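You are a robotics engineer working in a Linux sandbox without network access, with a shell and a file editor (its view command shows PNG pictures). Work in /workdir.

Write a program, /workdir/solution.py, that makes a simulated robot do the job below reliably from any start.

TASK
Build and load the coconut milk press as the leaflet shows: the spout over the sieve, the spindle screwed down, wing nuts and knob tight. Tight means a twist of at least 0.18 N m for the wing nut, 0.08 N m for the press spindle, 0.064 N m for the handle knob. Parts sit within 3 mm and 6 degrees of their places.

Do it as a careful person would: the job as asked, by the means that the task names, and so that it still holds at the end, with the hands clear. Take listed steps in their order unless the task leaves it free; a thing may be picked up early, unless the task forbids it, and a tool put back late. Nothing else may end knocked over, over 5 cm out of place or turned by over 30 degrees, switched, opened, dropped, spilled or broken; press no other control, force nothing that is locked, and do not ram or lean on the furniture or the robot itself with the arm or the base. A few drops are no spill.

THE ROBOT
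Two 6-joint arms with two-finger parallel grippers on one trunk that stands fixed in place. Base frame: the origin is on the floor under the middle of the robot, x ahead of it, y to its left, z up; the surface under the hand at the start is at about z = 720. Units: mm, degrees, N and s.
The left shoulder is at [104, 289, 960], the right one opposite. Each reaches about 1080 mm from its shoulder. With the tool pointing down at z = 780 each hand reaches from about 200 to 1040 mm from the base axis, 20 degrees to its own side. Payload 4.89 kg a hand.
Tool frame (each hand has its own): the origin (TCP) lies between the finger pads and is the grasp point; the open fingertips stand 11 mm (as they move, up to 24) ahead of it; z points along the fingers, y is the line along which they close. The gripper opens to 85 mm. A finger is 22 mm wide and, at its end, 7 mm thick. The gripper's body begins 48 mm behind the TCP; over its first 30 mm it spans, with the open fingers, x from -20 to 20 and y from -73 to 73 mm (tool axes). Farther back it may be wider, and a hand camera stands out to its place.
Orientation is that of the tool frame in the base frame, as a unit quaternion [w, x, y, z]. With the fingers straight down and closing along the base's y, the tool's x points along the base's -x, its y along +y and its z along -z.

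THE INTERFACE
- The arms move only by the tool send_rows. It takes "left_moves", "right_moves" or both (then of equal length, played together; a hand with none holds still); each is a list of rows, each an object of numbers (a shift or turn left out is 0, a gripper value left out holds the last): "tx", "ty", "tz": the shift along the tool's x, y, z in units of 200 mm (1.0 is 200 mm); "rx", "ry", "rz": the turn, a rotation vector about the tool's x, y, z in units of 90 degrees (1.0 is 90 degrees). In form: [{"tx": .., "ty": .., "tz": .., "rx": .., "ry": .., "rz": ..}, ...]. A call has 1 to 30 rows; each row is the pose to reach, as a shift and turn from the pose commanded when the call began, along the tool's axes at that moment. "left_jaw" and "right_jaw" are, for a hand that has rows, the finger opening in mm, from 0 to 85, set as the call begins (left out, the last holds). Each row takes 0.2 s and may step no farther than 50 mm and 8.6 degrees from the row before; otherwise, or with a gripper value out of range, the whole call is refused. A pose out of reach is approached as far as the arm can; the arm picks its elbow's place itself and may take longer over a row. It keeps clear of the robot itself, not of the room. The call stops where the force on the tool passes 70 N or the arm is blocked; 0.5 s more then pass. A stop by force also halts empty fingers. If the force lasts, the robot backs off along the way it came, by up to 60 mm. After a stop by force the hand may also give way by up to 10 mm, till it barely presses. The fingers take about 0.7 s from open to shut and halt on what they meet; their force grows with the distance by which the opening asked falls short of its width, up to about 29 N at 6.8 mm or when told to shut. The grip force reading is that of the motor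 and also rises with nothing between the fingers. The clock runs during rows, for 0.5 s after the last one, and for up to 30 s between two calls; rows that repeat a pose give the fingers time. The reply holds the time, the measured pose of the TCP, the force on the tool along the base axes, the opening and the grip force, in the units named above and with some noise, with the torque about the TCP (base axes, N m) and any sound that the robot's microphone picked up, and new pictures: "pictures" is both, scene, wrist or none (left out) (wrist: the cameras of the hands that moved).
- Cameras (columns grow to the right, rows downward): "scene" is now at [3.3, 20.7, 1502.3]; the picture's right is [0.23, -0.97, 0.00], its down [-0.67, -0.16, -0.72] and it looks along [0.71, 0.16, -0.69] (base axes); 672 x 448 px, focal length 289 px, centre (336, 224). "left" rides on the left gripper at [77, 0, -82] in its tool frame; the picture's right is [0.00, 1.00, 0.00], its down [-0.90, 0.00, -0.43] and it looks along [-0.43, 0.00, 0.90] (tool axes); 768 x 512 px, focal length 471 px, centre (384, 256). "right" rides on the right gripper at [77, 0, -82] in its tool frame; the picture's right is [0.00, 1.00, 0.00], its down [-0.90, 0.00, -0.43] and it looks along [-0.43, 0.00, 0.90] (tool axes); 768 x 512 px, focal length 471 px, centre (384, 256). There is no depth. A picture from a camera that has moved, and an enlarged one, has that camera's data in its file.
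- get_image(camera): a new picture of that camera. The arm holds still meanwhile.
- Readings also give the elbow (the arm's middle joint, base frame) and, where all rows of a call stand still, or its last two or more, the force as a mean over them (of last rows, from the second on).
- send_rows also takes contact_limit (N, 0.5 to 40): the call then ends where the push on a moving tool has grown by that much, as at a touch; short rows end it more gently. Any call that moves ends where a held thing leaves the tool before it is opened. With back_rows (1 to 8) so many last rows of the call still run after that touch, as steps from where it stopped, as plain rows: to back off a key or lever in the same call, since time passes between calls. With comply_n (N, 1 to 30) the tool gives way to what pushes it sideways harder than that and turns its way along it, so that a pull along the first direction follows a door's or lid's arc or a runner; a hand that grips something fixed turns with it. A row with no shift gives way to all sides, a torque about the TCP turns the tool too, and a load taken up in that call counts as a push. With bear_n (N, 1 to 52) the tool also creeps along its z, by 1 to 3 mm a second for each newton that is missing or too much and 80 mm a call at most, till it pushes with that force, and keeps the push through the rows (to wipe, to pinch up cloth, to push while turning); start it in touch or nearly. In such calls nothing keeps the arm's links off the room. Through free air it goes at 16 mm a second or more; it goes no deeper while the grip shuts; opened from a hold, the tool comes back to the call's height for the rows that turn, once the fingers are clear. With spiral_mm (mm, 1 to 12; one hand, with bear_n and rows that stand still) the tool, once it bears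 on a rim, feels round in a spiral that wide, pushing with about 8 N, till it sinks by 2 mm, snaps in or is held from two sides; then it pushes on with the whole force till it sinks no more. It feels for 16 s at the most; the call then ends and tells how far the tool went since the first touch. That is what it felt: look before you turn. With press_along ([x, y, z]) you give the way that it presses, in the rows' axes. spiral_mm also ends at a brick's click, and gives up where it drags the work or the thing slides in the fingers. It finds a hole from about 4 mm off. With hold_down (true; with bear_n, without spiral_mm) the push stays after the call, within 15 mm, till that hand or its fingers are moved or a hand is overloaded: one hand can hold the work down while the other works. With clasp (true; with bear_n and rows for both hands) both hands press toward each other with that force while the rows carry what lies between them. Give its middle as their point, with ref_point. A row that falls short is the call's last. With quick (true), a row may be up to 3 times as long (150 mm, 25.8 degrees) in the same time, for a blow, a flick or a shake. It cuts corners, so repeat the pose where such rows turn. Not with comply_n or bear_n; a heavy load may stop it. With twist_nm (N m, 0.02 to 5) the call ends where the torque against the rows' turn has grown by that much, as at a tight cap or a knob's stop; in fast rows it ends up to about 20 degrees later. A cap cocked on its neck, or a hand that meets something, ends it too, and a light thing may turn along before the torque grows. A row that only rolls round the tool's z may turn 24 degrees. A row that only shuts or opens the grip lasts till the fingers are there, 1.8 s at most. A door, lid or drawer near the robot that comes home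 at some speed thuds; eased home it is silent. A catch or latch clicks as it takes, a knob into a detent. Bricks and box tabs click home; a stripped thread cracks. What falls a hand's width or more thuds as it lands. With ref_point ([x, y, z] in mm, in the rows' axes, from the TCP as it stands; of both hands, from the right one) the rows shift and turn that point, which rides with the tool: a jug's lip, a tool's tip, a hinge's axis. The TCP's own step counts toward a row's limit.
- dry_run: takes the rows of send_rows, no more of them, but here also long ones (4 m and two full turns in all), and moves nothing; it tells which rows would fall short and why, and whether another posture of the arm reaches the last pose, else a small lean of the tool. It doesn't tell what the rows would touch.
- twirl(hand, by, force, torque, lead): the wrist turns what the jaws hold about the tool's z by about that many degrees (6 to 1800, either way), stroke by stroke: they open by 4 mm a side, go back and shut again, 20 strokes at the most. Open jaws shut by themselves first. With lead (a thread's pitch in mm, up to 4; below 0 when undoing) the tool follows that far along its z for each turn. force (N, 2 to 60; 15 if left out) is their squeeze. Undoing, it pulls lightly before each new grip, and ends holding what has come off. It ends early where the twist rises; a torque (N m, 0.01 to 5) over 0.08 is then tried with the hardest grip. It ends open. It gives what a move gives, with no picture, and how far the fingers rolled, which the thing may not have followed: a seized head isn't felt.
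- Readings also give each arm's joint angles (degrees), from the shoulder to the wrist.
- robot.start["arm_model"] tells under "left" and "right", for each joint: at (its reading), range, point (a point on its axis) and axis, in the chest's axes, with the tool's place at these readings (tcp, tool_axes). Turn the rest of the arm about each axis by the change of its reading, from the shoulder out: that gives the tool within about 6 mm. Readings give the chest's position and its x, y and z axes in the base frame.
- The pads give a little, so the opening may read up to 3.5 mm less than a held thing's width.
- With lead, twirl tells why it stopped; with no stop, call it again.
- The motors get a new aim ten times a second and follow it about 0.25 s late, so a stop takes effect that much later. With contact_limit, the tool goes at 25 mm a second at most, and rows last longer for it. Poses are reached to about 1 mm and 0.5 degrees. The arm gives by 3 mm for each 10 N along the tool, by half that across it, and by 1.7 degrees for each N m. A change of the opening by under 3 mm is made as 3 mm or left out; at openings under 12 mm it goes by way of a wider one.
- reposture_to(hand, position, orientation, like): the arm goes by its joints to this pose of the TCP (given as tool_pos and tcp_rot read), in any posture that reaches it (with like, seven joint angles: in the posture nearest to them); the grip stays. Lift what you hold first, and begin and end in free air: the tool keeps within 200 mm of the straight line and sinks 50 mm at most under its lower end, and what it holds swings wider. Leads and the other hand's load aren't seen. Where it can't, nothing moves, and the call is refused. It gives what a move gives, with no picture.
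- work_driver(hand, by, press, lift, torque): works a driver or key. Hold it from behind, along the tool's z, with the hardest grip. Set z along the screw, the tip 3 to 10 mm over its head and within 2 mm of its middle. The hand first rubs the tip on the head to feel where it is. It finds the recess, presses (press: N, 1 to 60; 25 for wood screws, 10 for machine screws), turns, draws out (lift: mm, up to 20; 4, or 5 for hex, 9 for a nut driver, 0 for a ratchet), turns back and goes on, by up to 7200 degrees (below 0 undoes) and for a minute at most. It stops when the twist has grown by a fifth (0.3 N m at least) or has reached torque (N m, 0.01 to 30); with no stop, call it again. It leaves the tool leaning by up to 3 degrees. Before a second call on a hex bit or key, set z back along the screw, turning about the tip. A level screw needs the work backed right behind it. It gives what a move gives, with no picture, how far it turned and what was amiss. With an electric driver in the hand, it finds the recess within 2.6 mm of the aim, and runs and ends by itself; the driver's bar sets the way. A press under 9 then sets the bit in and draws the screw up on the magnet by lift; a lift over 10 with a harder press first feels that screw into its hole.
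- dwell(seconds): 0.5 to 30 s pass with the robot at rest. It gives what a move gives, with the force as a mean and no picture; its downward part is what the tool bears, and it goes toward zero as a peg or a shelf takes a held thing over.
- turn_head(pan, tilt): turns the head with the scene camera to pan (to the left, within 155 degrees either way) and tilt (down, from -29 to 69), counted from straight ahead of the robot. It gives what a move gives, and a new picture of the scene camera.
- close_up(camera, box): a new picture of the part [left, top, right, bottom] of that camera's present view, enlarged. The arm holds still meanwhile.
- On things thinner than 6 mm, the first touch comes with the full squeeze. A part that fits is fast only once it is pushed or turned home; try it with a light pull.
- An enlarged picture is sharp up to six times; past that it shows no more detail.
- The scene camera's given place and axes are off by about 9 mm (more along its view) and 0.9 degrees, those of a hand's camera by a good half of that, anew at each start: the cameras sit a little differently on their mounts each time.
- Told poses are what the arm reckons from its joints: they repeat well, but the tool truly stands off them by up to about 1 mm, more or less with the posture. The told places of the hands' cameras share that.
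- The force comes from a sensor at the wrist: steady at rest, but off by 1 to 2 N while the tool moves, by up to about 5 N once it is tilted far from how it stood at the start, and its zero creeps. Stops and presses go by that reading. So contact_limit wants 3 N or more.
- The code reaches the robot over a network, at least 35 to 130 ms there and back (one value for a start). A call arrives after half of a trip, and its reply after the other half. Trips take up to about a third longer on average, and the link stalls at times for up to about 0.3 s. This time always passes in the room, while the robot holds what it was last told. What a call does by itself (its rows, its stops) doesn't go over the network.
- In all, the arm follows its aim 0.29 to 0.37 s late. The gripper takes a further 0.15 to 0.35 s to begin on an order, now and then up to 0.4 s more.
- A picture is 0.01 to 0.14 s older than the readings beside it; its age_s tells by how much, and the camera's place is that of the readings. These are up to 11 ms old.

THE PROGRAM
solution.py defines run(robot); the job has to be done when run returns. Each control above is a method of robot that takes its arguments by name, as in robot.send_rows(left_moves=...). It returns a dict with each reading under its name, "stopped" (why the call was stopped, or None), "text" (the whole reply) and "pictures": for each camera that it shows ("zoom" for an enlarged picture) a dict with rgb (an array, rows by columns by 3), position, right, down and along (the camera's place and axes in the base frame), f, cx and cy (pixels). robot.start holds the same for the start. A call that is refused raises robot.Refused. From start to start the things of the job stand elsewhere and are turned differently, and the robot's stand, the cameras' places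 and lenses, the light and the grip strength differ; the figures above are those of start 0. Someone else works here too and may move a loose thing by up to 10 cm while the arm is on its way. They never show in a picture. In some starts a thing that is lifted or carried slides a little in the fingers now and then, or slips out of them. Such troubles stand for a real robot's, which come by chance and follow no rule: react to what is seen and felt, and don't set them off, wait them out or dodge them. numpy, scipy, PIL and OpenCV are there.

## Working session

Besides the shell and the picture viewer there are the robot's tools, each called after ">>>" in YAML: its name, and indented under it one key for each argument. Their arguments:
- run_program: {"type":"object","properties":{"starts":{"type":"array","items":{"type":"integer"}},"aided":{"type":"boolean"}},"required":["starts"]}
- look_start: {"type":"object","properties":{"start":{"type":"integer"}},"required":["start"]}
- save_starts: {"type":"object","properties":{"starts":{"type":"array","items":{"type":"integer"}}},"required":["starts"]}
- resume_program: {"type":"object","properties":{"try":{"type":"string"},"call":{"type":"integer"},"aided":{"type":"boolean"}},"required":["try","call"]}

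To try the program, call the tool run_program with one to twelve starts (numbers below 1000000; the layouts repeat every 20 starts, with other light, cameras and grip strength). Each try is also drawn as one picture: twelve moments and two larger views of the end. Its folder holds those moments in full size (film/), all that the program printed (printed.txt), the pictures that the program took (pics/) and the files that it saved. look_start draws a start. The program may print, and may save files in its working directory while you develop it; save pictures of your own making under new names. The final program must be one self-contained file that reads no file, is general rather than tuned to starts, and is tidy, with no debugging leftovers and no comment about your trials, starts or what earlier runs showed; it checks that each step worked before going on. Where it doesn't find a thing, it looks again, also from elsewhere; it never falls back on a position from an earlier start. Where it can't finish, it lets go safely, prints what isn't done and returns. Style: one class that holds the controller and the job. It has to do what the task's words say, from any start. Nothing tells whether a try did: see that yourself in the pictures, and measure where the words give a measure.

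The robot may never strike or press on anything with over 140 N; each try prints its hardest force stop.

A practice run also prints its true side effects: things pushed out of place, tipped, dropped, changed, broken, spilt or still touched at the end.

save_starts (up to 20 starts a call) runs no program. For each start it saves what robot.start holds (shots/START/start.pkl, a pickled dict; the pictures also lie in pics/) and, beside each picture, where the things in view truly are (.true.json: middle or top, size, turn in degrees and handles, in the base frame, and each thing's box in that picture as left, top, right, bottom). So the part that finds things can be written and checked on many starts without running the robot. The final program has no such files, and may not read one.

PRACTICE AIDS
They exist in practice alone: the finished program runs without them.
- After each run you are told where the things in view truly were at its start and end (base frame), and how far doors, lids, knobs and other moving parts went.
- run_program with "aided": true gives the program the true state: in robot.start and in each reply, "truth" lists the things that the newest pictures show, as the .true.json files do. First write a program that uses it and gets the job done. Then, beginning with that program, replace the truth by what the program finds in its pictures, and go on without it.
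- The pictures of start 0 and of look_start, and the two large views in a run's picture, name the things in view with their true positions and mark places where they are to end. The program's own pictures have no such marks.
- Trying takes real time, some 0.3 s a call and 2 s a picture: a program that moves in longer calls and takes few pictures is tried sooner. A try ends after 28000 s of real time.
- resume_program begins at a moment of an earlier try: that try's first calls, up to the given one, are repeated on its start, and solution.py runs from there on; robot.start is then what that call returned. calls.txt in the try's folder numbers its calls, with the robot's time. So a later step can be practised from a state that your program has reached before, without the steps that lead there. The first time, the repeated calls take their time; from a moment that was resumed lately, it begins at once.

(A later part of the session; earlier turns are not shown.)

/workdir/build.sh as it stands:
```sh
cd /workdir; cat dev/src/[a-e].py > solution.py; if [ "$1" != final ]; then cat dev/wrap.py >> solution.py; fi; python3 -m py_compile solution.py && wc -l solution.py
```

```bash
cd /workdir; sed -n 381,720p dev/src/e.py; cat dev/wrap.py
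```

```text
                break
        return arm, hold, index

    def pick_up(self, thing, way, places):
        """Takes a loose thing so that it can go to one of the places. Gives the arm and the index of
        that place, or None where no grip is free."""
        ready = self.approach(thing, way, places)
        if not ready:
            return None
        arm, hold, index = ready
        part, goal = thing.part, thing.pose @ hold
        self.move(arm, raised(goal, part.height - way.tips + 6))
        self.lower(arm, goal, 3)
        self.forget(thing)
        tool = self.tool(arm)
        if tool[2, 3] > goal[2, 3] + 2.5:
            raise RuntimeError('the fingers met something on the way down')
        width = self.set_jaws(arm, way.squeeze)
        if abs(width - way.width) > 2.5:
            self.set_jaws(arm, way.open)
            raise RuntimeError('the fingers did not close on it')
        source = thing.pose @ part.rest
        arm.held = Record(part=part.upright or part, model=part.in_hand if part.upright else part, way=way,
                          width=width, pose=inv(tool) @ source, source=source)
        self.lift(arm, 28)
        return arm, index

    def forget(self, thing):
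        self.loose = [other for other in self.loose if other is not thing]

    def free_spots(self, part, near, without=None):
        """Poses on the part's tray where it and the hand have room, the nearest first."""
        if part is SPINDLE:
            return [self.holder]
        tray, solids = self.trays[part.hand], self.obstacles(without)
        spots = carry(tray, lattice(ticks(110, 10), ticks(120, 10), [TRAY_FLOOR]))
        poses = [level(*spot, yaw_of(near)) for spot in sorted(spots, key=lambda spot: norm(spot - near[:3, 3]))]
        hand = carry(level(yaw=180) @ holding(part.grip, 36 if part.upright else 0), part.grip.points)
        room = np.vstack([part.hull[::2], [(0, 0, 0)], hand])
        free = (pose @ part.rest for pose in poses if not needed_rise(carry(pose, room), solids, 8, 0))
        return list(itertools.islice(free, 8))

    def set_down(self, arm, spot):
        """Puts the held part down at a free spot."""
        held = arm.held
        self.travel(arm, raised(spot @ inv(held.pose), 30))
        self.measure_held(arm)
        self.move(arm, raised(spot @ inv(held.pose), 28))
        self.lower(arm, raised(spot @ inv(held.pose), -2), 8)
        self.let_go(arm)
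        self.loose.append(Record(part=held.part, pose=spot))
        self.lift(arm, min(held.part.height, 45) + 10)

    def drag(self, arm, thing, start, goal):
        """Presses lightly on a thing that the fingers can't get round, and drags it from start to goal."""
        part = thing.part
        plan = plan_carry(arm, part, part.push, start, [goal], self.obstacles(thing))
        if plan is None:
            raise RuntimeError('no hand can get at it')
        self.travel(arm, raised(start @ plan[0], part.entry + 15), 0)
        self.lower(arm, raised(start @ plan[0], -3), 18)
        arm.aim, way = self.tool(arm), (goal - start)[:3, 3]
        way += 0.7 * way / max(norm(way), 0.7)
        self.send(arm, [level(*(share * way - UP)) @ arm.aim for share in (0, 0, 0.25, 0.5, 0.75, 1, 1)])
        self.lift(arm, part.entry + 15)

    def drag_clear(self, thing):
        """Drags a thing away from what is close to it, and tells whether a hand could get at it."""
        ready = thing.part.push and not thing.part.upright and self.approach(thing, thing.part.push, [thing.pose])
        if ready:
            solids = self.obstacles(thing)
            solids = solids[solids[:, 8] > thing.pose[2, 3] + 4]
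            goals = [level(*shift) @ thing.pose for shift in ring(25, 0)[:, :2]]
            goal = max(goals, key=lambda goal: clearance(carry(goal, thing.part.hull), solids).min())
            self.drag(ready[0], thing, thing.pose, goal)
            thing.pose = goal
        return bool(ready)

    def shift(self, thing):
        """Takes a thing to a free spot, and tells whether a hand could get at it. One that has fallen over
        is stood up, or else laid with its top toward the robot."""
        part, choices = thing.part.upright or thing.part, []
        if part is not SPINDLE:
            yaws = range(0, 360, 30) if thing.part.upright and not part.period else [0]
            choices.append([spot @ level(yaw=yaw) for spot in self.free_spots(part, thing.pose, thing) for yaw in yaws])
        if thing.part.upright:
            choices.append(self.free_spots(thing.part, level(*thing.pose[:3, 3], 180), thing))
        for spots, way in itertools.product(choices, thing.part.spare):
            taken = self.pick_up(thing, way, spots)
            if taken:
                self.set_down(taken[0], spots[taken[1]])
                return True
        return False

    def fetch(self, step):
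        """Takes a step's part, after shifting it where it has fallen over or lies too close to something.
        Gives the arm and the turn of the part on its seat."""
        part = step.part
        spacing = SPINDLE.period if part is HANDLE else 15 if part.thread else part.period or 15
        turns = [level(yaw=yaw) for yaw in range(0, 360, spacing)]
        places = [self.seat_of(step) @ turn for turn in turns]
        for _ in range(3):
            thing, self.astray = self.astray or self.find(part), None
            taken = (thing.part is part or part is SPINDLE) and self.pick_up(thing, thing.part.grip, places)
            if taken:
                return taken[0], turns[taken[1]]
            if not self.shift(thing) and not self.drag_clear(thing):
                break
        self.refuted.append(thing)
        raise RuntimeError('no hand can get at it')

    def hover(self, arm, step, turn):
        self.travel(arm, raised(self.seat_of(step) @ turn @ inv(arm.held.pose), step.part.entry + 25))
        self.measure_held(arm)

    def put_in(self, arm, step, turn):
        """Brings the held part onto its seat and lets go. Where it meets a rim, it tries again all round."""
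        held, part = arm.held, step.part
        for spread in (0.9, 1.6):
            self.hover(arm, step, turn)
            if self.follow_stand(self.look(arm)) is None:
                self.find_stand(arm)
                self.hover(arm, step, turn)
            goal = self.seat_of(step) @ turn @ inv(held.pose)
            fall = needed_rise(carry(goal, held.way.points), self.obstacles(), 2.5, 1.5)
            if fall > part.fall + 2 or posture(arm, goal)[1] < 2 or abs(posture(arm, goal)[0]) > ROLL_LIMIT + 6:
                raise RuntimeError('it lies badly in the fingers')
            goal, left = raised(goal, fall), max(part.entry - fall, 0)
            self.move(arm, raised(goal, left + 7))
            for shift in [(0, 0)] + [(spread * sine(90 - angle), spread * sine(angle)) for angle in range(0, 360, 60)]:
                self.lower(arm, level(*shift, left + 2.5) @ goal, 0)
                left = self.ease_down(arm, level(*shift) @ goal, 0 if fall else 2)
                if left < 2 or part is BEAM and left < part.entry - 8:
                    self.let_go(arm)
                    self.lift(arm, max(part.height - held.way.tips, 10) + 35)
                    return
            self.lift(arm, part.entry + 5)
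        raise RuntimeError('it does not go into its place')

    def twist(self, plan, heading):
        """Takes the tool to a heading and gives the torque about the thread's axis that acts on it there."""
        arm = plan.arm
        self.send(arm, [stance(plan, heading, 0)] * 2)
        lever = (self.tool(arm)[:3, 3] - plan.axis[:3, 3]) / 1000
        return (self.reading(arm, 'wrist_torque') + np.cross(lever, self.reading(arm, 'contact_force')))[2]

    def plan_screwing(self, step, arms):
        thing = self.built[step.name]
        place = self.stand @ level(*thing.pose[:2, 3], step.place[2, 3])
        plan = plan_turning(arms, step.part, place, self.obstacles(thing))
        if plan is None:
            raise RuntimeError('no hand can turn it')
        return plan

    def swing(self, plan, start, end, feed, rate, **options):
        """Turns the tool about a thread's axis from heading to heading while it sinks by feed, and tells
        whether it got there."""
        count = int(abs(end - start) / (rate if plan.upright else min(rate, 8))) + 1
        shares = np.linspace(0, 1, count + 1)[1:]
        heights = (1 - shares) * feed if feed > 0 else -shares * feed
        poses = [stance(plan, start + share * (end - start), height) for share, height in zip(shares, heights)]
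        return self.send(plan.arm, poses, **options)

    def grasp(self, plan, way, heading, height):
        """Shuts the fingers on a threaded part, and moves the axis of the turn to where it pulls them."""
        idle = self.reading(plan.arm, 'contact_force')
        if abs(self.set_jaws(plan.arm, way.squeeze) - way.width) > 3:
            raise RuntimeError('the fingers did not close on it')
        pull = (self.reading(plan.arm, 'contact_force') - idle)[:2]
        if norm(pull) > 1.5:
            plan.axis = level(*(GIVE * pull).clip(-1.5, 1.5)) @ plan.axis
            self.send(plan.arm, [stance(plan, heading, height)])

    def run_down(self, plan, part, start, feed, slowly):
        """One stroke down the thread. Gives the heading reached and whether the twist has risen. The
        sensor's offset changes along the stroke of a leaning tool, which calls for a wider limit."""
        limit = part.thread.snug if slowly or plan.upright else 0.25
        self.grasp(plan, part.grip, start, feed)
        if self.swing(plan, start, plan.last, feed, 6 if slowly else 23.5, twist_nm=limit):
            return plan.last, False
        return start - (start + 10 - yaw_of(self.tool(plan.arm))) % 360 + 10, True

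    def tighten(self, plan, part, heading, start):
        """Goes back from heading to start, noting what the sensor shows with open fingers, and turns the
        part on in small steps. Gives the heading reached and whether it is tight: the twist was felt, or
        most of it before the pads slipped, and it goes when the fingers open."""
        screw, ends, idle, felt = part.thread, (max(plan.last, start - 45), start), [], []
        self.send(plan.arm, [stance(plan, heading, 0)])
        for one, other in zip((heading, *ends), ends):
            self.swing(plan, one, other, 0.0, 23.5)
            idle.append(self.twist(plan, other))
        self.grasp(plan, part.grip, start, 0)
        for heading in np.arange(start - screw.step, ends[0] - 1, -screw.step):
            felt.append(self.twist(plan, heading) - np.interp(heading, ends, idle))
            if felt[-1] > screw.twist:
                break
        peak = felt[-1] if felt[-1] > screw.twist else np.mean(sorted(felt)[-3:])
        self.set_jaws(plan.arm, screw.open)
        left = self.twist(plan, heading) - np.interp(heading, ends, idle)
        return heading, peak - max(left, 0) > 0.75 * screw.twist

    def screw_down(self, arm, step):
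        """Runs a part down its thread, stroke by stroke, and tightens it by the twist that is felt."""
        thing, part, screw = self.built[step.name], step.part, step.part.thread
        plan, heading, snug, tight = self.plan_screwing(step, [arm]), None, False, False
        most = max(thing.turned, 360 * screw.turns) + 720
        while not tight:
            if thing.turned > most:
                raise RuntimeError('it does not get tight')
            start = plan.first - (plan.first - yaw_of(self.stand @ thing.pose)) % 180 if part is NUT else plan.first
            feed = screw.pitch * (start - plan.last) / 360 + 0.3
            if heading is None:
                self.travel(arm, stance(plan, start, feed + 42), screw.open)
                self.lower(arm, stance(plan, start, feed), 3)
                if self.tool(arm)[2, 3] > stance(plan, start, feed)[2, 3] + 2:
                    raise RuntimeError('the fingers met something on the way down')
                self.send(arm, [stance(plan, start, feed)])
            elif not snug:
                self.swing(plan, heading, start, -feed, 23.5)
            try:
                if snug:
                    (heading, tight), snug = self.tighten(plan, part, heading, start), False
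                else:
                    near_end = thing.turned + start - plan.last > 360 * screw.turns - 90
                    heading, snug = self.run_down(plan, part, start, feed, near_end)
            finally:
                self.set_jaws(arm, screw.open)
            thing.turned += start - heading
            thing.pose = thing.pose @ level(yaw=heading - start)
            thing.pose[2, 3] = step.place[2, 3] + screw.pitch * max(screw.turns - thing.turned / 360, 0)
        self.lift(arm, 42)
        if thing.turned < 360 * (screw.turns - 0.5):
            raise RuntimeError(f'it binds after {thing.turned / 360:.1f} turns')

    # ---- the job

    def check(self, arm, step, slack, rolls):
        """Makes sure that a part sits on its seat, from where the hand is (None) or with these rolls of
        the hand. Otherwise the part is dragged there, or counts as loose again."""
        thing, part, seen = self.built[step.name], step.part, None
        for roll in rolls:
            if roll is not None:
                self.view(arm, raised(self.stand @ thing.pose, part.height), 180, roll, jaw=85)
            pose = self.inspect(arm, thing)
            if pose is None:
                continue
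            seen, seat = pose, self.seat_of(step)
            off = max(apart(seen, seat) * 2.8 / (slack if part.play else 2.8), abs(seen[2, 3] - (self.stand @ thing.pose)[2, 3]))
            askew = max(tilt_of(seen), abs(wrap(yaw_of(seen) - yaw_of(seat))) if part is PAN else 0)
            if off < 2.8 and askew < 4.5:
                seen = inv(self.stand) @ seen
                thing.pose = level(*seen[:2, 3], thing.pose[2, 3], yaw_of(seen))
                return
        if part.thread and 1 < thing.turned / 360 < part.thread.turns + 2:
            return
        if seen is not None and part.fall and apart(seen, seat) < 8:
            self.drag(arm, thing, level(*seen[:2, 3], seat[2, 3]), level(*seat[:3, 3]))
        else:
            del self.built[step.name]
            if seen is not None:
                self.astray = Record(part=part, pose=seen)
                self.loose.append(self.astray)
        raise RuntimeError('it does not sit right')

    def do(self, step, slack):
        """One attempt at a step, from the state that it is in. A part that has left the fingers over its
        seat, let go or not, counts as built until the check shows otherwise."""
        arm, rolls = self.arms[step.part.hand], (0, -70, 70)
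        if step.name not in self.built:
            arm, turn = self.fetch(step)
            held, rolls = arm.held, (None, -70, 70)
            try:
                self.put_in(arm, step, turn)
            finally:
                seat = self.seat_of(step) @ turn
                if not arm.held and apart(self.tool(arm) @ held.pose, seat) < 20:
                    self.built[step.name] = Record(part=step.part, pose=inv(self.stand) @ seat, turned=0.0)
        self.check(arm, step, slack, rolls)
        if step.part.thread:
            turner = self.plan_screwing(step, [arm, self.other(arm)]).arm
            if turner is not arm:
                self.check(turner, step, slack, (0, -70, 70))
            self.screw_down(turner, step)
            self.check(turner, step, slack, (None,))

    def clear_hands(self):
        """Puts down what the hands hold and takes them up from the work."""
        for arm in self.arms.values():
            if arm.held:
                spots = [arm.held.source]
                if self.floor_at(arm.held.source) > TABLE + TRAY_FLOOR:
                    spots = self.free_spots(arm.held.part, arm.held.source) + spots
                self.set_down(arm, spots[0])
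            if not arm.parked and self.tool(arm)[2, 3] < TABLE + 260:
                self.lift(arm, 40)

    def park_both(self):
        for arm in self.arms.values():
            self.park(arm)

    def prepare(self):
        self.park_both()
        self.find_trays()
        self.find_stand(self.arms['right'])
        for name in ('right', 'left'):
            self.calibrate_camera(self.arms[name])
            rough = self.trays[name]
            for roll in (0, 140, -100):
                self.survey(self.arms[name], rough, roll)
                if self.trays[name] is not rough:
                    break
            else:
                self.false_trays.append(rough)
                raise RuntimeError(f'the {name} tray is not where it seemed to be')

    def persist(self, name, attempt):
        """Repeats an attempt, which is given the slack that it may leave (mm), and tells whether it worked."""
        for count, slack in enumerate([1.8, 2.3] + [2.8] * 6):
            try:
                if count:
                    self.clear_hands()
                attempt(slack)
                return True
            except (RuntimeError, self.robot.Refused) as setback:
                print(f'{name}: {setback}')
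        return False

    def run(self):
        to_do = list(STEPS)
        if self.persist('first look', lambda _: self.prepare()):
            while to_do and self.persist(to_do[0].name, lambda slack: self.do(to_do[0], slack)):
                to_do.pop(0)
        if to_do:
            self.persist('letting go', lambda _: self.clear_hands())
        self.persist('hands clear', lambda _: self.park_both())
        print('Not done: ' + ', '.join(step.name for step in to_do) if to_do else 'The press is built and loaded.')


def run(robot):
    PressBuilder(robot).run()


# ======== development logging ========
import time as _time, os as _os, traceback as _tb, pickle as _pk
_LOG = open('log.txt', 'w')
_S = Record(n=0, t=0.0, truth={}, depth=0, B=None)
_NM = {'catch beaker': BEAKER, 'milk sieve': SIEVE, 'drip pan': PAN, 'strainer dish': DISH, 'press cylinder': CYLINDER, 'coconut bundle': BUNDLE, 'wooden plunger': PLUNGER, 'cross beam': BEAM, 'turning handle': HANDLE, 'wing nut': NUT, 'press spindle': SPINDLE, 'handle knob': KNOB, 'press stand': STAND}
def _name(part):
    return next((n for n, p in _NM.items() if p.rings is (part.upright or part).rings), '?')
def _log(*a):
    _LOG.write('%4d %6.1f ' % (_S.n, _S.t) + ' ' * _S.depth + ' '.join(str(x) for x in a) + '\n'); _LOG.flush()
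def _p(P):
    return 'None' if P is None else '(%.1f %.1f %.1f y%.1f t%.1f)' % (*P[:3, 3], yaw_of(P), tilt_of(P))
def _v(v, n=1):
    return '[' + ' '.join('%.*f' % (n, x) for x in v) + ']'
class _Spy:
    def __init__(self, robot):
        self.r, self.start = robot, robot.start
    def __getattr__(self, name):
        def call(**k):
            try:
                r = getattr(self.r, name)(**k)
            except self.r.Refused as e:
                _log('REFUSED', name, e); raise
            _S.n += 1; _S.t = r.get('t', _S.t)
            if r.get('truth'):
                _S.truth = r['truth']
            if name == 'send_rows':
                h = 'left' if 'left_moves' in k else 'right'
                o = {a: b for a, b in k.items() if 'moves' not in a}
                snd = [l for l in r['text'].split('\n') if 'sound' in l.lower() or 'hear' in l.lower()]
                _log('>', h[0], len(k[h + '_moves']), o or '', _v(r[h + '_tool_pos']), 'j7=%.0f' % r[h + '_joint angles'][-1], 'w=%.1f' % r[h + '_gripper_width'], 'F' + _v(r[h + '_contact_force']), 'T' + _v(r[h + '_wrist_torque'], 2), ('STOP ' + str(r['stopped'])[11:75]) if r['stopped'] else '', *snd)
            else:
                _log('>', name, k.get('camera', ''))
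            return r
        return call if name != 'Refused' else self.r.Refused
def _overlay(picture, edges, pose, tag):
    im = np.ascontiguousarray(picture.rgb[..., ::-1].astype(np.uint8))
    px, _, sh, _ = trace(picture, outline(edges_at(edges, pose), picture.pose[:3, 3]))
    for q in px[sh]:
        cv2.circle(im, (int((q.real - .5) * 16), int((q.imag - .5) * 16)), 20, (0, 255, 0), -1, cv2.LINE_AA, 4)
    _os.makedirs('ov', exist_ok=True)
    cv2.imwrite('ov/%04d_%s.jpg' % (_S.n, tag), im, [cv2.IMWRITE_JPEG_QUALITY, 80])
def _true(part, pose):
    c = [t for t in _S.truth if t['name'] == _name(part)]
    if not c or pose is None:
        return ''
    t = min(c, key=lambda t: norm(np.array(t['centre'][:2]) - pose[:2, 3]))
    P = level(*t['centre'][:2], t['foot_top_z'][0], t['yaw']) @ level(0, {'drip pan': 17, 'press stand': 40}.get(t['name'], 0))
    return 'TRUE ' + _p(P) + ' tilt %s' % t.get('tilt')
_fit0, _measure0 = fit, measure
def fit(*a):
    r = _fit0(*a); _S.last = r; _S.edges = a[1]
    return r
def measure(picture, part, expected, *a, **k):
    r = _measure0(picture, part, expected, *a, **k)
    _log('measure', _name(part), 'FALLEN%.0f' % tilt_of(part.rest) if part.upright else '', 'exp', _p(expected), 'got', _p(r[0]), 'sup %.2f' % r[1], _true(part, expected))
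    _overlay(picture, part.edges, r[0], _name(part).split()[-1])
    with open('measures.pkl', 'ab') as f:
        _pk.dump(dict(n=_S.n, mount=inv(picture.told) @ picture.pose, told=picture.told, free=cv2.imencode('.png', picture.free)[1], name=_name(part), edges=part.edges, expected=expected, a=a, k=k, got=r, truth=[t for t in _S.truth if t['name'] == _name(part)], tool=picture.tool), f)
    return r
_detect0 = detect
def detect(picture, part, middle, radius, floor_at, doubt=0.0):
    r = _detect0(picture, part, middle, radius, floor_at, doubt)
    with open('detects.pkl' if not part.upright else 'detects_fallen.pkl', 'ab') as f:
        _pk.dump(dict(n=_S.n, mount=inv(picture.told) @ picture.pose, told=picture.told, free=cv2.imencode('.png', picture.free)[1], name=_name(part), middle=middle, radius=radius, got=[t.pose for t in r], margins=[t.margin for t in r], truth=[t for t in _S.truth if t['name'] == _name(part)], tool=picture.tool, trays=dict(_S.B.trays), stand=_S.B.stand), f)
    return r
def _wrap(name):
    f0 = getattr(PressBuilder, name)
    def f(self, *a, **k):
        _S.B = self
        c0 = _time.process_time()
        _log(name.upper(), *[x.name for x in a if hasattr(x, 'name')], *[_name(x.part) for x in a if hasattr(x, 'part') and not hasattr(x, 'name')])
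        _S.depth += 1
        try:
            r = f0(self, *a, **k)
        except RuntimeError as e:
            _log('!!', name, e); raise
        finally:
            _S.depth -= 1
        if name in ('follow_stand', 'calibrate_camera'):
            _log('stand', r is not None, _p(self.stand), 'sup %.2f' % _S.last[1], _true(STAND, self.stand))
        if name == 'follow_stand':
            _overlay(a[0], _S.edges, self.stand, 'stand')
        if name == 'calibrate_camera':
            _log('mount', _v(a[0].mount[:3, 3], 2), _v(turn_of(a[0].mount), 2))
        if name == 'tighten':
            _log('tight', r, 'felt', _v(_S.tw[:2], 2), _v(_S.tw[2:][-7:], 2)); _S.tw = []
        if name == 'find':
            _log('found', _name(r.part), 'rest %.0f' % tilt_of(r.part.rest), _p(r.pose), 'margin %.2f' % r.margin, _true(r.part, r.pose))
        if name == 'survey':
            _log('loose', *['%s %s' % (_name(t.part).split()[-1], _p(t.pose)) for t in self.loose if t.part.hand == a[0].name], 'tray', _p(self.trays[a[0].name]))
        if name == 'measure_held' and a[0].held:
            _log('held', _v(a[0].held.pose[:3, 3]), _v(turn_of(a[0].held.pose)))
        return r
    setattr(PressBuilder, name, f)
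for _n in _WRAPPED if '_WRAPPED' in globals() else ('find shift find_trays find_stand follow_stand calibrate_camera survey inspect measure_held pick_up set_down fetch put_in tighten screw_down check do clear_hands park set_upright drag drag_clear approach take_off reseat drag_stand').split():
    if hasattr(PressBuilder, _n):
        _wrap(_n)
_S.tw = []
_twist0 = PressBuilder.twist
def _twist(self, *a):
    r = _twist0(self, *a); _S.tw.append(r); return r
PressBuilder.twist = _twist
_run0 = run
def run(robot):
    try:
        _run0(_Spy(robot))
    except Exception:
        _log(_tb.format_exc()); raise
    finally:
        _log('END cpu %.0f' % _time.process_time())
```

```bash
cd /workdir; cp -r dev/src dev/old/src_045; bash build.sh; tail -5 solution.py
```

```text
1587 solution.py
        _run0(_Spy(robot))
    except Exception:
        _log(_tb.format_exc()); raise
    finally:
        _log('END cpu %.0f' % _time.process_time())
```

>>> run_program:
  starts: [160,161,162,163,164,165,166,167,168,169,170,171]
  aided: true

```text
start 160: the program ran to its end; ended at 1036 s after 579 calls; force stops 0; side effects: none; picture: runs/046_start160/film.png
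truly, at the start (base frame, mm): press stand middle [790.0, 154.0, 817.0], turned -176.0 degrees; catch beaker middle [698.0, 368.0, 742.0], turned -76.0 degrees; milk sieve middle [785.0, 389.0, 734.0], turned -76.0 degrees; drip pan middle [811.0, 545.0, 737.0], turned -76.0 degrees; strainer dish middle [869.0, 426.0, 733.0], turned -76.0 degrees; press cylinder middle [665.0, 530.0, 757.0], turned -76.0 degrees; coconut bundle middle [722.0, 456.0, 742.0], turned -76.0 degrees; wooden plunger middle [652.0, -54.0, 744.0], turned -86.0 degrees; cross beam middle [851.0, -117.0, 732.0], turned -86.0 degrees; turning handle middle [789.0, -166.0, 729.0], turned -86.0 degrees; wing nut middle [738.0, -245.0, 734.0], turned -155.0 degrees; wing nut middle [669.0, -153.0, 734.0], turned -156.0 degrees; press spindle middle [736.0, -39.0, 765.0], turned -86.0 degrees; handle knob middle [626.0, -219.0, 733.0], turned 118.0 degrees; teal spindle tray middle [746.0, -123.0, 733.0], turned -86.0 degrees; teal press tray middle [769.0, 473.0, 726.0], turned -76.0 degrees
truly, at the end (base frame, mm): press stand middle [790.0, 154.0, 817.0], turned -176.0 degrees; catch beaker middle [787.0, 209.0, 752.0], turned -147.0 degrees; milk sieve middle [786.0, 210.0, 766.0], turned -163.0 degrees; drip pan middle [792.0, 130.0, 791.0], turned -175.0 degrees; strainer dish middle [793.0, 112.0, 791.0], turned -117.0 degrees; press cylinder middle [793.0, 113.0, 820.0], turned -117.0 degrees; wooden plunger middle [794.0, 114.0, 843.0], turned -67.0 degrees; cross beam middle [792.0, 113.0, 893.0], turned -176.0 degrees; turning handle middle [792.0, 113.0, 928.0], turned -11.0 degrees; wing nut middle [705.0, 108.0, 911.0], turned -173.0 degrees; wing nut middle [881.0, 120.0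, 911.0], turned 24.0 degrees; press spindle middle [792.0, 113.0, 904.0], turned -71.0 degrees; handle knob middle [792.0, 113.0, 943.0], turned 137.0 degrees; teal press tray middle [769.0, 473.0, 726.0], turned -76.0 degrees
handle knob: no hand can get at it
The press is built and loaded.

start 161: the program ran to its end; ended at 1011 s after 554 calls; force stops 0; side effects: none; picture: runs/046_start161/film.png
truly, at the start (base frame, mm): press stand middle [757.0, 40.0, 817.0], turned 164.0 degrees; catch beaker middle [695.0, 280.0, 742.0], turned -99.0 degrees; milk sieve middle [784.0, 266.0, 734.0], turned -99.0 degrees; drip pan middle [917.0, 381.0, 738.0], turned 85.0 degrees; strainer dish middle [875.0, 268.0, 733.0], turned -99.0 degrees; press cylinder middle [726.0, 442.0, 757.0], turned -99.0 degrees; coconut bundle middle [751.0, 352.0, 742.0], turned -99.0 degrees; wooden plunger middle [708.0, -171.0, 744.0], turned -90.0 degrees; cross beam middle [903.0, -246.0, 732.0], turned -90.0 degrees; turning handle middle [794.0, -317.0, 729.0], turned -151.0 degrees; wing nut middle [731.0, -233.0, 734.0], turned 10.0 degrees; wing nut middle [690.0, -410.0, 730.0], turned 54.0 degrees; press spindle middle [793.0, -161.0, 765.0], turned -90.0 degrees; handle knob middle [853.0, -195.0, 733.0], turned -31.0 degrees; teal press tray middle [801.0, 350.0, 726.0], turned -99.0 degrees; teal spindle tray middle [798.0, -246.0, 733.0], turned -90.0 degrees
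truly, at the end (base frame, mm): press stand middle [757.0, 40.0, 817.0], turned 164.0 degrees; catch beaker middle [773.0, 94.0, 752.0], turned -40.0 degrees; milk sieve middle [773.0, 94.0, 766.0], turned -40.0 degrees; drip pan middle [751.0, 17.0, 791.0], turned 164.0 degrees; strainer dish middle [746.0, 0.0, 791.0], turned -145.0 degrees; press cylinder middle [746.0, 0.0, 820.0], turned -130.0 degrees; coconut bundle middle [747.0, -1.0, 805.0], turned -115.0 degrees; wooden plunger middle [746.0, 0.0, 843.0], turned -76.0 degrees; cross beam middle [746.0, 2.0, 893.0], turned 164.0 degrees; turning handle middle [745.0, 2.0, 928.0], turned 179.0 degrees; wing nut middle [830.0, -23.0, 911.0], turned -10.0 degrees; wing nut middle [661.0, 25.0, 911.0], turned -177.0 degrees; press spindle middle [746.0, 2.0, 904.0], turned -61.0 degrees; handle knob middle [746.0, 2.0, 943.0], turned -3.0 degrees
The press is built and loaded.

start 162: the program ran to its end; ended at 1168 s after 665 calls; force stops 0; side effects: none; picture: runs/046_start162/film.png
truly, at the start (base frame, mm): press stand middle [802.0, 144.0, 817.0], turned -93.0 degrees; catch beaker middle [670.0, 363.0, 742.0], turned -95.0 degrees; milk sieve middle [760.0, 354.0, 734.0], turned -95.0 degrees; drip pan middle [836.0, 493.0, 737.0], turned -95.0 degrees; strainer dish middle [851.0, 361.0, 733.0], turned -95.0 degrees; press cylinder middle [692.0, 526.0, 757.0], turned -95.0 degrees; coconut bundle middle [722.0, 438.0, 742.0], turned -95.0 degrees; wooden plunger middle [658.0, -71.0, 744.0], turned -90.0 degrees; cross beam middle [868.0, -163.0, 732.0], turned -91.0 degrees; turning handle middle [788.0, -191.0, 729.0], turned -90.0 degrees; wing nut middle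 [725.0, -140.0, 734.0], turned -74.0 degrees; wing nut middle [614.0, -206.0, 734.0], turned -104.0 degrees; press spindle middle [743.0, -61.0, 765.0], turned -90.0 degrees; handle knob middle [739.0, -248.0, 733.0], turned -37.0 degrees; teal spindle tray middle [748.0, -146.0, 733.0], turned -90.0 degrees; teal press tray middle [773.0, 438.0, 726.0], turned -95.0 degrees
truly, at the end (base frame, mm): press stand middle [802.0, 145.0, 817.0], turned -93.0 degrees; catch beaker middle [747.0, 147.0, 752.0], turned -113.0 degrees; milk sieve middle [747.0, 148.0, 766.0], turned -119.0 degrees; drip pan middle [825.0, 143.0, 791.0], turned -93.0 degrees; strainer dish middle [842.0, 142.0, 791.0], turned -129.0 degrees; press cylinder middle [842.0, 143.0, 820.0], turned -149.0 degrees; wooden plunger middle [842.0, 143.0, 843.0], turned 117.0 degrees; cross beam middle [841.0, 144.0, 893.0], turned 87.0 degrees; turning handle middle [841.0, 144.0, 928.0], turned -143.0 degrees; wing nut middle [846.0, 231.0, 911.0], turned -151.0 degrees; wing nut middle [838.0, 55.0, 911.0], turned -180.0 degrees; press spindle middle [841.0, 144.0, 904.0], turned 157.0 degrees; handle knob middle [841.0, 144.0, 943.0], turned 139.0 degrees; teal press tray middle [773.0, 438.0, 726.0], turned -95.0 degrees
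coconut bundle: it slipped out of the fingers
The press is built and loaded.

start 163: the program ran to its end; ended at 1071 s after 634 calls; force stops 0; side effects: none; picture: runs/046_start163/film.png
truly, at the start (base frame, mm): press stand middle [730.0, 40.0, 817.0], turned 177.0 degrees; catch beaker middle [685.0, 305.0, 742.0], turned -100.0 degrees; milk sieve middle [774.0, 289.0, 734.0], turned -100.0 degrees; drip pan middle [887.0, 425.0, 737.0], turned -51.0 degrees; strainer dish middle [865.0, 288.0, 733.0], turned -100.0 degrees; press cylinder middle [721.0, 466.0, 757.0], turned -100.0 degrees; coconut bundle middle [743.0, 376.0, 742.0], turned -100.0 degrees; wooden plunger middle [658.0, -171.0, 744.0], turned -90.0 degrees; cross beam middle [853.0, -246.0, 732.0], turned -90.0 degrees; turning handle middle [788.0, -291.0, 729.0], turned -90.0 degrees; wing nut middle [670.0, -298.0, 734.0], turned -58.0 degrees; wing nut middle [635.0, -359.0, 734.0], turned 101.0 degrees; press spindle middle [743.0, -161.0, 765.0], turned -90.0 degrees; handle knob middle [710.0, -402.0, 729.0], turned -161.0 degrees; teal press tray middle [794.0, 372.0, 726.0], turned -100.0 degrees; teal spindle tray middle [748.0, -246.0, 733.0], turned -90.0 degrees
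truly, at the end (base frame, mm): press stand middle [730.0, 40.0, 817.0], turned 177.0 degrees; catch beaker middle [733.0, 96.0, 752.0], turned -178.0 degrees; milk sieve middle [733.0, 96.0, 766.0], turned -178.0 degrees; drip pan middle [729.0, 18.0, 791.0], turned 177.0 degrees; strainer dish middle [728.0, 1.0, 791.0], turned -133.0 degrees; press cylinder middle [728.0, 0.0, 820.0], turned -136.0 degrees; coconut bundle middle [726.0, 0.0, 805.0], turned -136.0 degrees; wooden plunger middle [728.0, 0.0, 843.0], turned -79.0 degrees; cross beam middle [727.0, 1.0, 893.0], turned 177.0 degrees; turning handle middle [727.0, 0.0, 928.0], turned 41.0 degrees; press spindle middle [727.0, 1.0, 904.0], turned -78.0 degrees; handle knob middle [727.0, 1.0, 943.0], turned -44.0 degrees
press cylinder: it is not where it was seen
turning handle: it slipped out of the fingers
turning handle: it slipped out of the fingers
The press is built and loaded.

start 164: the program ran to its end; ended at 1129 s after 602 calls; force stops 0; side effects: none; picture: runs/046_start164/film.png
truly, at the start (base frame, mm): press stand middle [759.0, -62.0, 817.0], turned 11.0 degrees; catch beaker middle [685.0, 216.0, 742.0], turned -106.0 degrees; milk sieve middle [772.0, 191.0, 734.0], turned -106.0 degrees; drip pan middle [872.0, 313.0, 737.0], turned -106.0 degrees; strainer dish middle [862.0, 181.0, 733.0], turned -106.0 degrees; press cylinder middle [737.0, 373.0, 757.0], turned -106.0 degrees; coconut bundle middle [750.0, 280.0, 742.0], turned -106.0 degrees; wooden plunger middle [708.0, -271.0, 744.0], turned -90.0 degrees; cross beam middle [903.0, -346.0, 732.0], turned -90.0 degrees; turning handle middle [758.0, -511.0, 725.0], turned -179.0 degrees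; wing nut middle [719.0, -384.0, 734.0], turned 158.0 degrees; wing nut middle [780.0, -309.0, 734.0], turned 179.0 degrees; press spindle middle [793.0, -261.0, 765.0], turned -90.0 degrees; handle knob middle [780.0, -441.0, 733.0], turned -153.0 degrees; teal spindle tray middle [798.0, -346.0, 733.0], turned -90.0 degrees; teal press tray middle [800.0, 271.0, 726.0], turned -106.0 degrees
truly, at the end (base frame, mm): press stand middle [759.0, -61.0, 817.0], turned 11.0 degrees; catch beaker middle [770.0, -116.0, 752.0], turned -20.0 degrees; milk sieve middle [770.0, -116.0, 766.0], turned -20.0 degrees; drip pan middle [756.0, -39.0, 791.0], turned 11.0 degrees; strainer dish middle [752.0, -23.0, 791.0], turned -125.0 degrees; press cylinder middle [752.0, -22.0, 820.0], turned -125.0 degrees; coconut bundle middle [752.0, -23.0, 805.0], turned -124.0 degrees; wooden plunger middle [752.0, -22.0, 843.0], turned -64.0 degrees; cross beam middle [752.0, -22.0, 893.0], turned 11.0 degrees; turning handle middle [752.0, -22.0, 928.0], turned 175.0 degrees; wing nut middle [838.0, -5.0, 911.0], turned 178.0 degrees; press spindle middle [752.0, -22.0, 904.0], turned -64.0 degrees; handle knob middle [752.0, -22.0, 943.0], turned -127.0 degrees; ladle middle [517.0, 875.0, 802.0], turned -11.0 degrees
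strainer dish: it is not where it was seen
The press is built and loaded.

start 165: the program ran to its end; ended at 1109 s after 604 calls; force stops 0; side effects: none; picture: runs/046_start165/film.png
truly, at the start (base frame, mm): press stand middle [826.0, 147.0, 817.0], turned 165.0 degrees; catch beaker middle [667.0, 382.0, 742.0], turned -85.0 degrees; milk sieve middle [757.0, 390.0, 734.0], turned -85.0 degrees; drip pan middle [807.0, 540.0, 737.0], turned -85.0 degrees; strainer dish middle [845.0, 413.0, 733.0], turned -85.0 degrees; press cylinder middle [660.0, 547.0, 757.0], turned -85.0 degrees; coconut bundle middle [705.0, 465.0, 742.0], turned -85.0 degrees; wooden plunger middle [658.0, -71.0, 744.0], turned -90.0 degrees; cross beam middle [853.0, -146.0, 732.0], turned -90.0 degrees; turning handle middle [762.0, -250.0, 729.0], turned -2.0 degrees; wing nut middle [681.0, -171.0, 734.0], turned -73.0 degrees; wing nut middle [787.0, -92.0, 734.0], turned -64.0 degrees; press spindle middle [743.0, -61.0, 765.0], turned -90.0 degrees; handle knob middle [727.0, -308.0, 729.0], turned -142.0 degrees; teal press tray middle [754.0, 475.0, 726.0], turned -85.0 degrees; teal spindle tray middle [748.0, -146.0, 733.0], turned -90.0 degrees
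truly, at the end (base frame, mm): press stand middle [827.0, 146.0, 817.0], turned 165.0 degrees; catch beaker middle [841.0, 201.0, 752.0], turned -41.0 degrees; milk sieve middle [841.0, 201.0, 766.0], turned -41.0 degrees; drip pan middle [821.0, 124.0, 791.0], turned 165.0 degrees; strainer dish middle [816.0, 107.0, 791.0], turned -84.0 degrees; press cylinder middle [816.0, 107.0, 820.0], turned -130.0 degrees; wooden plunger middle [816.0, 108.0, 843.0], turned 150.0 degrees; cross beam middle [816.0, 107.0, 893.0], turned -15.0 degrees; turning handle middle [816.0, 107.0, 928.0], turned 15.0 degrees; wing nut middle [731.0, 131.0, 911.0], turned 5.0 degrees; wing nut middle [901.0, 85.0, 911.0], turned -161.0 degrees; press spindle middle [816.0, 107.0, 904.0], turned 135.0 degrees; handle knob middle [816.0, 107.0, 943.0], turned -6.0 degrees; teal press tray middle [754.0, 475.0, 726.0], turned -85.0 degrees
coconut bundle: the fingers did not close on it
The press is built and loaded.

start 166: the program ran to its end; ended at 1045 s after 611 calls; force stops 0; side effects: none; picture: runs/046_start166/film.png
truly, at the start (base frame, mm): press stand middle [748.0, -22.0, 817.0], turned -176.0 degrees; catch beaker middle [618.0, 232.0, 742.0], turned -101.0 degrees; milk sieve middle [706.0, 215.0, 734.0], turned -101.0 degrees; drip pan middle [796.0, 344.0, 737.0], turned -101.0 degrees; strainer dish middle [797.0, 212.0, 733.0], turned -101.0 degrees; press cylinder middle [657.0, 393.0, 757.0], turned -101.0 degrees; coconut bundle middle [677.0, 302.0, 742.0], turned -101.0 degrees; wooden plunger middle [614.0, -218.0, 744.0], turned -89.0 degrees; cross beam middle [810.0, -291.0, 732.0], turned -89.0 degrees; turning handle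 middle [724.0, -390.0, 729.0], turned 168.0 degrees; wing nut middle [576.0, -450.0, 730.0], turned 35.0 degrees; wing nut middle [669.0, -293.0, 734.0], turned -89.0 degrees; press spindle middle [699.0, -207.0, 765.0], turned -89.0 degrees; handle knob middle [628.0, -384.0, 733.0], turned -93.0 degrees; teal spindle tray middle [705.0, -292.0, 733.0], turned -89.0 degrees; teal press tray middle [727.0, 297.0, 726.0], turned -101.0 degrees
truly, at the end (base frame, mm): press stand middle [748.0, -22.0, 817.0], turned -176.0 degrees; catch beaker middle [744.0, 34.0, 752.0], turned -172.0 degrees; milk sieve middle [744.0, 34.0, 766.0], turned -172.0 degrees; drip pan middle [749.0, -44.0, 791.0], turned -176.0 degrees; strainer dish middle [751.0, -62.0, 791.0], turned -127.0 degrees; press cylinder middle [751.0, -63.0, 820.0], turned -142.0 degrees; coconut bundle middle [750.0, -63.0, 805.0], turned -126.0 degrees; wooden plunger middle [751.0, -62.0, 843.0], turned -71.0 degrees; cross beam middle [750.0, -62.0, 893.0], turned 4.0 degrees; turning handle middle [750.0, -62.0, 928.0], turned -147.0 degrees; wing nut middle [838.0, -56.0, 911.0], turned -4.0 degrees; wing nut middle [663.0, -68.0, 911.0], turned -6.0 degrees; press spindle middle [750.0, -62.0, 904.0], turned -86.0 degrees; handle knob middle [750.0, -62.0, 943.0], turned -73.0 degrees
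The press is built and loaded.

start 167: the program ran to its end; ended at 1022 s after 568 calls; force stops 0; side effects: none; picture: runs/046_start167/film.png
truly, at the start (base frame, mm): press stand middle [718.0, 54.0, 817.0], turned 168.0 degrees; catch beaker middle [609.0, 270.0, 742.0], turned -86.0 degrees; milk sieve middle [699.0, 276.0, 734.0], turned -86.0 degrees; drip pan middle [752.0, 425.0, 737.0], turned -86.0 degrees; strainer dish middle [788.0, 297.0, 733.0], turned -86.0 degrees; press cylinder middle [605.0, 435.0, 757.0], turned -86.0 degrees; coconut bundle middle [648.0, 353.0, 742.0], turned -86.0 degrees; wooden plunger middle [629.0, -160.0, 744.0], turned -105.0 degrees; cross beam middle [798.0, -281.0, 732.0], turned -105.0 degrees; turning handle middle [730.0, -271.0, 729.0], turned -128.0 degrees; wing nut middle [647.0, -224.0, 734.0], turned 0.0 degrees; wing nut middle [697.0, -383.0, 734.0], turned 173.0 degrees; press spindle middle [713.0, -171.0, 765.0], turned -105.0 degrees; handle knob middle [570.0, -218.0, 733.0], turned -115.0 degrees; teal press tray middle [698.0, 361.0, 726.0], turned -86.0 degrees; teal spindle tray middle [697.0, -255.0, 733.0], turned -105.0 degrees
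truly, at the end (base frame, mm): press stand middle [718.0, 54.0, 817.0], turned 168.0 degrees; catch beaker middle [731.0, 108.0, 752.0], turned -173.0 degrees; milk sieve middle [730.0, 107.0, 766.0], turned -168.0 degrees; drip pan middle [713.0, 31.0, 791.0], turned 168.0 degrees; strainer dish middle [709.0, 14.0, 791.0], turned -127.0 degrees; press cylinder middle [710.0, 13.0, 820.0], turned -126.0 degrees; coconut bundle middle [710.0, 15.0, 805.0], turned -112.0 degrees; wooden plunger middle [710.0, 13.0, 843.0], turned -102.0 degrees; cross beam middle [710.0, 14.0, 893.0], turned 168.0 degrees; turning handle middle [710.0, 14.0, 928.0], turned -147.0 degrees; wing nut middle [796.0, -4.0, 911.0], turned -4.0 degrees; wing nut middle [624.0, 33.0, 911.0], turned -172.0 degrees; press spindle middle [710.0, 14.0, 904.0], turned -87.0 degrees; handle knob middle [710.0, 14.0, 943.0], turned -82.0 degrees; teal press tray middle [698.0, 361.0, 726.0], turned -86.0 degrees
milk sieve: it is not where it was seen
The press is built and loaded.

start 168: the program ran to its end; ended at 1071 s after 588 calls; force stops 0; side effects: none; picture: runs/046_start168/film.png
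truly, at the start (base frame, mm): press stand middle [832.0, -57.0, 817.0], turned -81.0 degrees; catch beaker middle [707.0, 220.0, 742.0], turned -107.0 degrees; milk sieve middle [794.0, 194.0, 734.0], turned -107.0 degrees; drip pan middle [896.0, 315.0, 737.0], turned -107.0 degrees; strainer dish middle [884.0, 182.0, 733.0], turned -107.0 degrees; press cylinder middle [761.0, 376.0, 757.0], turned -107.0 degrees; coconut bundle middle [773.0, 283.0, 742.0], turned -107.0 degrees; wooden plunger middle [693.0, -277.0, 744.0], turned -88.0 degrees; cross beam middle [890.0, -346.0, 732.0], turned -88.0 degrees; turning handle middle [767.0, -438.0, 729.0], turned 148.0 degrees; wing nut middle [663.0, -396.0, 734.0], turned 3.0 degrees; wing nut middle [741.0, -346.0, 734.0], turned -173.0 degrees; press spindle middle [777.0, -265.0, 765.0], turned -88.0 degrees; handle knob middle [693.0, -342.0, 733.0], turned 178.0 degrees; teal press tray middle [823.0, 274.0, 726.0], turned -107.0 degrees; teal spindle tray middle [785.0, -349.0, 733.0], turned -88.0 degrees
truly, at the end (base frame, mm): press stand middle [832.0, -57.0, 817.0], turned -80.0 degrees; catch beaker middle [777.0, -66.0, 752.0], turned -112.0 degrees; milk sieve middle [777.0, -68.0, 766.0], turned -112.0 degrees; drip pan middle [855.0, -54.0, 791.0], turned -80.0 degrees; strainer dish middle [872.0, -51.0, 791.0], turned -142.0 degrees; press cylinder middle [872.0, -51.0, 820.0], turned 23.0 degrees; wooden plunger middle [872.0, -52.0, 843.0], turned -78.0 degrees; cross beam middle [872.0, -50.0, 893.0], turned -81.0 degrees; turning handle middle [872.0, -50.0, 928.0], turned -140.0 degrees; wing nut middle [857.0, 36.0, 911.0], turned -1.0 degrees; press spindle middle [872.0,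 -50.0, 904.0], turned -80.0 degrees; handle knob middle [872.0, -50.0, 943.0], turned 174.0 degrees; ladle middle [517.0, 875.0, 802.0], turned -11.0 degrees
The press is built and loaded.

start 169: the program ran to its end; ended at 1334 s after 709 calls; force stops 0; side effects: none; picture: runs/046_start169/film.png
truly, at the start (base frame, mm): press stand middle [832.0, 3.0, 817.0], turned -88.0 degrees; catch beaker middle [716.0, 241.0, 742.0], turned -99.0 degrees; milk sieve middle [805.0, 226.0, 734.0], turned -99.0 degrees; drip pan middle [896.0, 358.0, 737.0], turned 178.0 degrees; strainer dish middle [896.0, 226.0, 733.0], turned -99.0 degrees; press cylinder middle [750.0, 402.0, 757.0], turned -99.0 degrees; coconut bundle middle [774.0, 312.0, 742.0], turned -99.0 degrees; wooden plunger middle [716.0, -210.0, 744.0], turned -88.0 degrees; cross beam middle [914.0, -278.0, 732.0], turned -88.0 degrees; turning handle middle [825.0, -377.0, 729.0], turned -179.0 degrees; wing nut middle [823.0, -290.0, 734.0], turned 10.0 degrees; wing nut middle [683.0, -298.0, 734.0], turned -51.0 degrees; press spindle middle [801.0, -197.0, 765.0], turned -88.0 degrees; handle knob middle [673.0, -461.0, 729.0], turned -47.0 degrees; teal press tray middle [824.0, 309.0, 726.0], turned -99.0 degrees; teal spindle tray middle [809.0, -282.0, 733.0], turned -88.0 degrees
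truly, at the end (base frame, mm): press stand middle [831.0, 3.0, 817.0], turned -88.0 degrees; catch beaker middle [775.0, 0.0, 752.0], turned -112.0 degrees; milk sieve middle [776.0, 0.0, 766.0], turned -113.0 degrees; drip pan middle [855.0, 5.0, 791.0], turned -88.0 degrees; strainer dish middle [871.0, 6.0, 791.0], turned -142.0 degrees; press cylinder middle [872.0, 5.0, 820.0], turned -7.0 degrees; wooden plunger middle [872.0, 6.0, 843.0], turned 170.0 degrees; cross beam middle [872.0, 6.0, 893.0], turned -88.0 degrees; turning handle middle [872.0, 6.0, 928.0], turned 33.0 degrees; wing nut middle [868.0, 93.0, 911.0], turned -173.0 degrees; wing nut middle [875.0, -83.0, 911.0], turned 7.0 degrees; press spindle middle [872.0, 6.0, 904.0], turned 153.0 degrees; handle knob middle [872.0, 6.0, 943.0], turned -114.0 degrees
The press is built and loaded.

start 170: the program ran to its end; ended at 1014 s after 562 calls; force stops 0; side effects: none; picture: runs/046_start170/film.png
truly, at the start (base frame, mm): press stand middle [776.0, 42.0, 817.0], turned -6.0 degrees; catch beaker middle [698.0, 323.0, 742.0], turned -102.0 degrees; milk sieve middle [786.0, 304.0, 734.0], turned -102.0 degrees; drip pan middle [877.0, 433.0, 737.0], turned -102.0 degrees; strainer dish middle [877.0, 300.0, 733.0], turned -102.0 degrees; press cylinder middle [739.0, 483.0, 757.0], turned -102.0 degrees; coconut bundle middle [758.0, 392.0, 742.0], turned -102.0 degrees; wooden plunger middle [727.0, -159.0, 744.0], turned -91.0 degrees; cross beam middle [920.0, -238.0, 732.0], turned -91.0 degrees; turning handle middle [731.0, -305.0, 729.0], turned 87.0 degrees; wing nut middle [806.0, -205.0, 734.0], turned 108.0 degrees; wing nut middle [785.0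, -279.0, 734.0], turned -56.0 degrees; press spindle middle [812.0, -151.0, 765.0], turned -91.0 degrees; handle knob middle [823.0, -393.0, 729.0], turned 3.0 degrees; teal spindle tray middle [815.0, -236.0, 733.0], turned -91.0 degrees; teal press tray middle [808.0, 387.0, 726.0], turned -102.0 degrees
truly, at the end (base frame, mm): press stand middle [776.0, 43.0, 817.0], turned -6.0 degrees; catch beaker middle [769.0, -14.0, 752.0], turned 177.0 degrees; milk sieve middle [769.0, -14.0, 766.0], turned -138.0 degrees; drip pan middle [779.0, 65.0, 791.0], turned -7.0 degrees; strainer dish middle [781.0, 82.0, 791.0], turned -138.0 degrees; press cylinder middle [781.0, 82.0, 820.0], turned -138.0 degrees; wooden plunger middle [780.0, 83.0, 843.0], turned -83.0 degrees; cross beam middle [780.0, 83.0, 893.0], turned 173.0 degrees; turning handle middle [780.0, 84.0, 928.0], turned 113.0 degrees; wing nut middle [868.0, 73.0, 911.0], turned 45.0 degrees; wing nut middle [693.0, 92.0, 911.0], turned -2.0 degrees; press spindle middle [780.0, 83.0, 904.0], turned -67.0 degrees; handle knob middle [780.0, 83.0, 943.0], turned 117.0 degrees
milk sieve: it is not where it was seen
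The press is built and loaded.

start 171: the program ran to its end; ended at 1115 s after 616 calls; force stops 0; side effects: none; picture: runs/046_start171/film.png
truly, at the start (base frame, mm): press stand middle [720.0, -5.0, 817.0], turned -96.0 degrees; catch beaker middle [591.0, 261.0, 742.0], turned -103.0 degrees; milk sieve middle [679.0, 240.0, 734.0], turned -103.0 degrees; drip pan middle [806.0, 382.0, 738.0], turned 74.0 degrees; strainer dish middle [770.0, 234.0, 733.0], turned -103.0 degrees; press cylinder middle [636.0, 420.0, 757.0], turned -103.0 degrees; coconut bundle middle [653.0, 329.0, 742.0], turned -103.0 degrees; wooden plunger middle [617.0, -218.0, 744.0], turned -88.0 degrees; cross beam middle [815.0, -285.0, 732.0], turned -88.0 degrees; turning handle middle [758.0, -348.0, 729.0], turned -76.0 degrees; wing nut middle [710.0, -254.0, 734.0], turned 0.0 degrees; wing nut middle [580.0, -462.0, 730.0], turned -93.0 degrees; press spindle middle [701.0, -205.0, 765.0], turned -88.0 degrees; handle knob middle [620.0, -363.0, 733.0], turned -131.0 degrees; teal spindle tray middle [710.0, -289.0, 733.0], turned -88.0 degrees; teal press tray middle [703.0, 322.0, 726.0], turned -103.0 degrees
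truly, at the end (base frame, mm): press stand middle [720.0, -4.0, 817.0], turned -96.0 degrees; catch beaker middle [664.0, 1.0, 752.0], turned -124.0 degrees; milk sieve middle [665.0, 1.0, 766.0], turned -124.0 degrees; drip pan middle [743.0, -8.0, 791.0], turned -96.0 degrees; strainer dish middle [761.0, -10.0, 791.0], turned -140.0 degrees; press cylinder middle [761.0, -9.0, 820.0], turned -154.0 degrees; coconut bundle middle [761.0, -9.0, 805.0], turned -138.0 degrees; wooden plunger middle [761.0, -9.0, 843.0], turned -41.0 degrees; cross beam middle [760.0, -9.0, 893.0], turned 84.0 degrees; turning handle middle [760.0, -9.0, 928.0], turned -6.0 degrees; wing nut middle [769.0, 79.0, 911.0], turned 0.0 degrees; press spindle middle [760.0, -9.0, 904.0], turned -66.0 degrees; handle knob middle [760.0, -9.0, 943.0], turned -107.0 degrees
plunger: the fingers did not close on it
The press is built and loaded.
```

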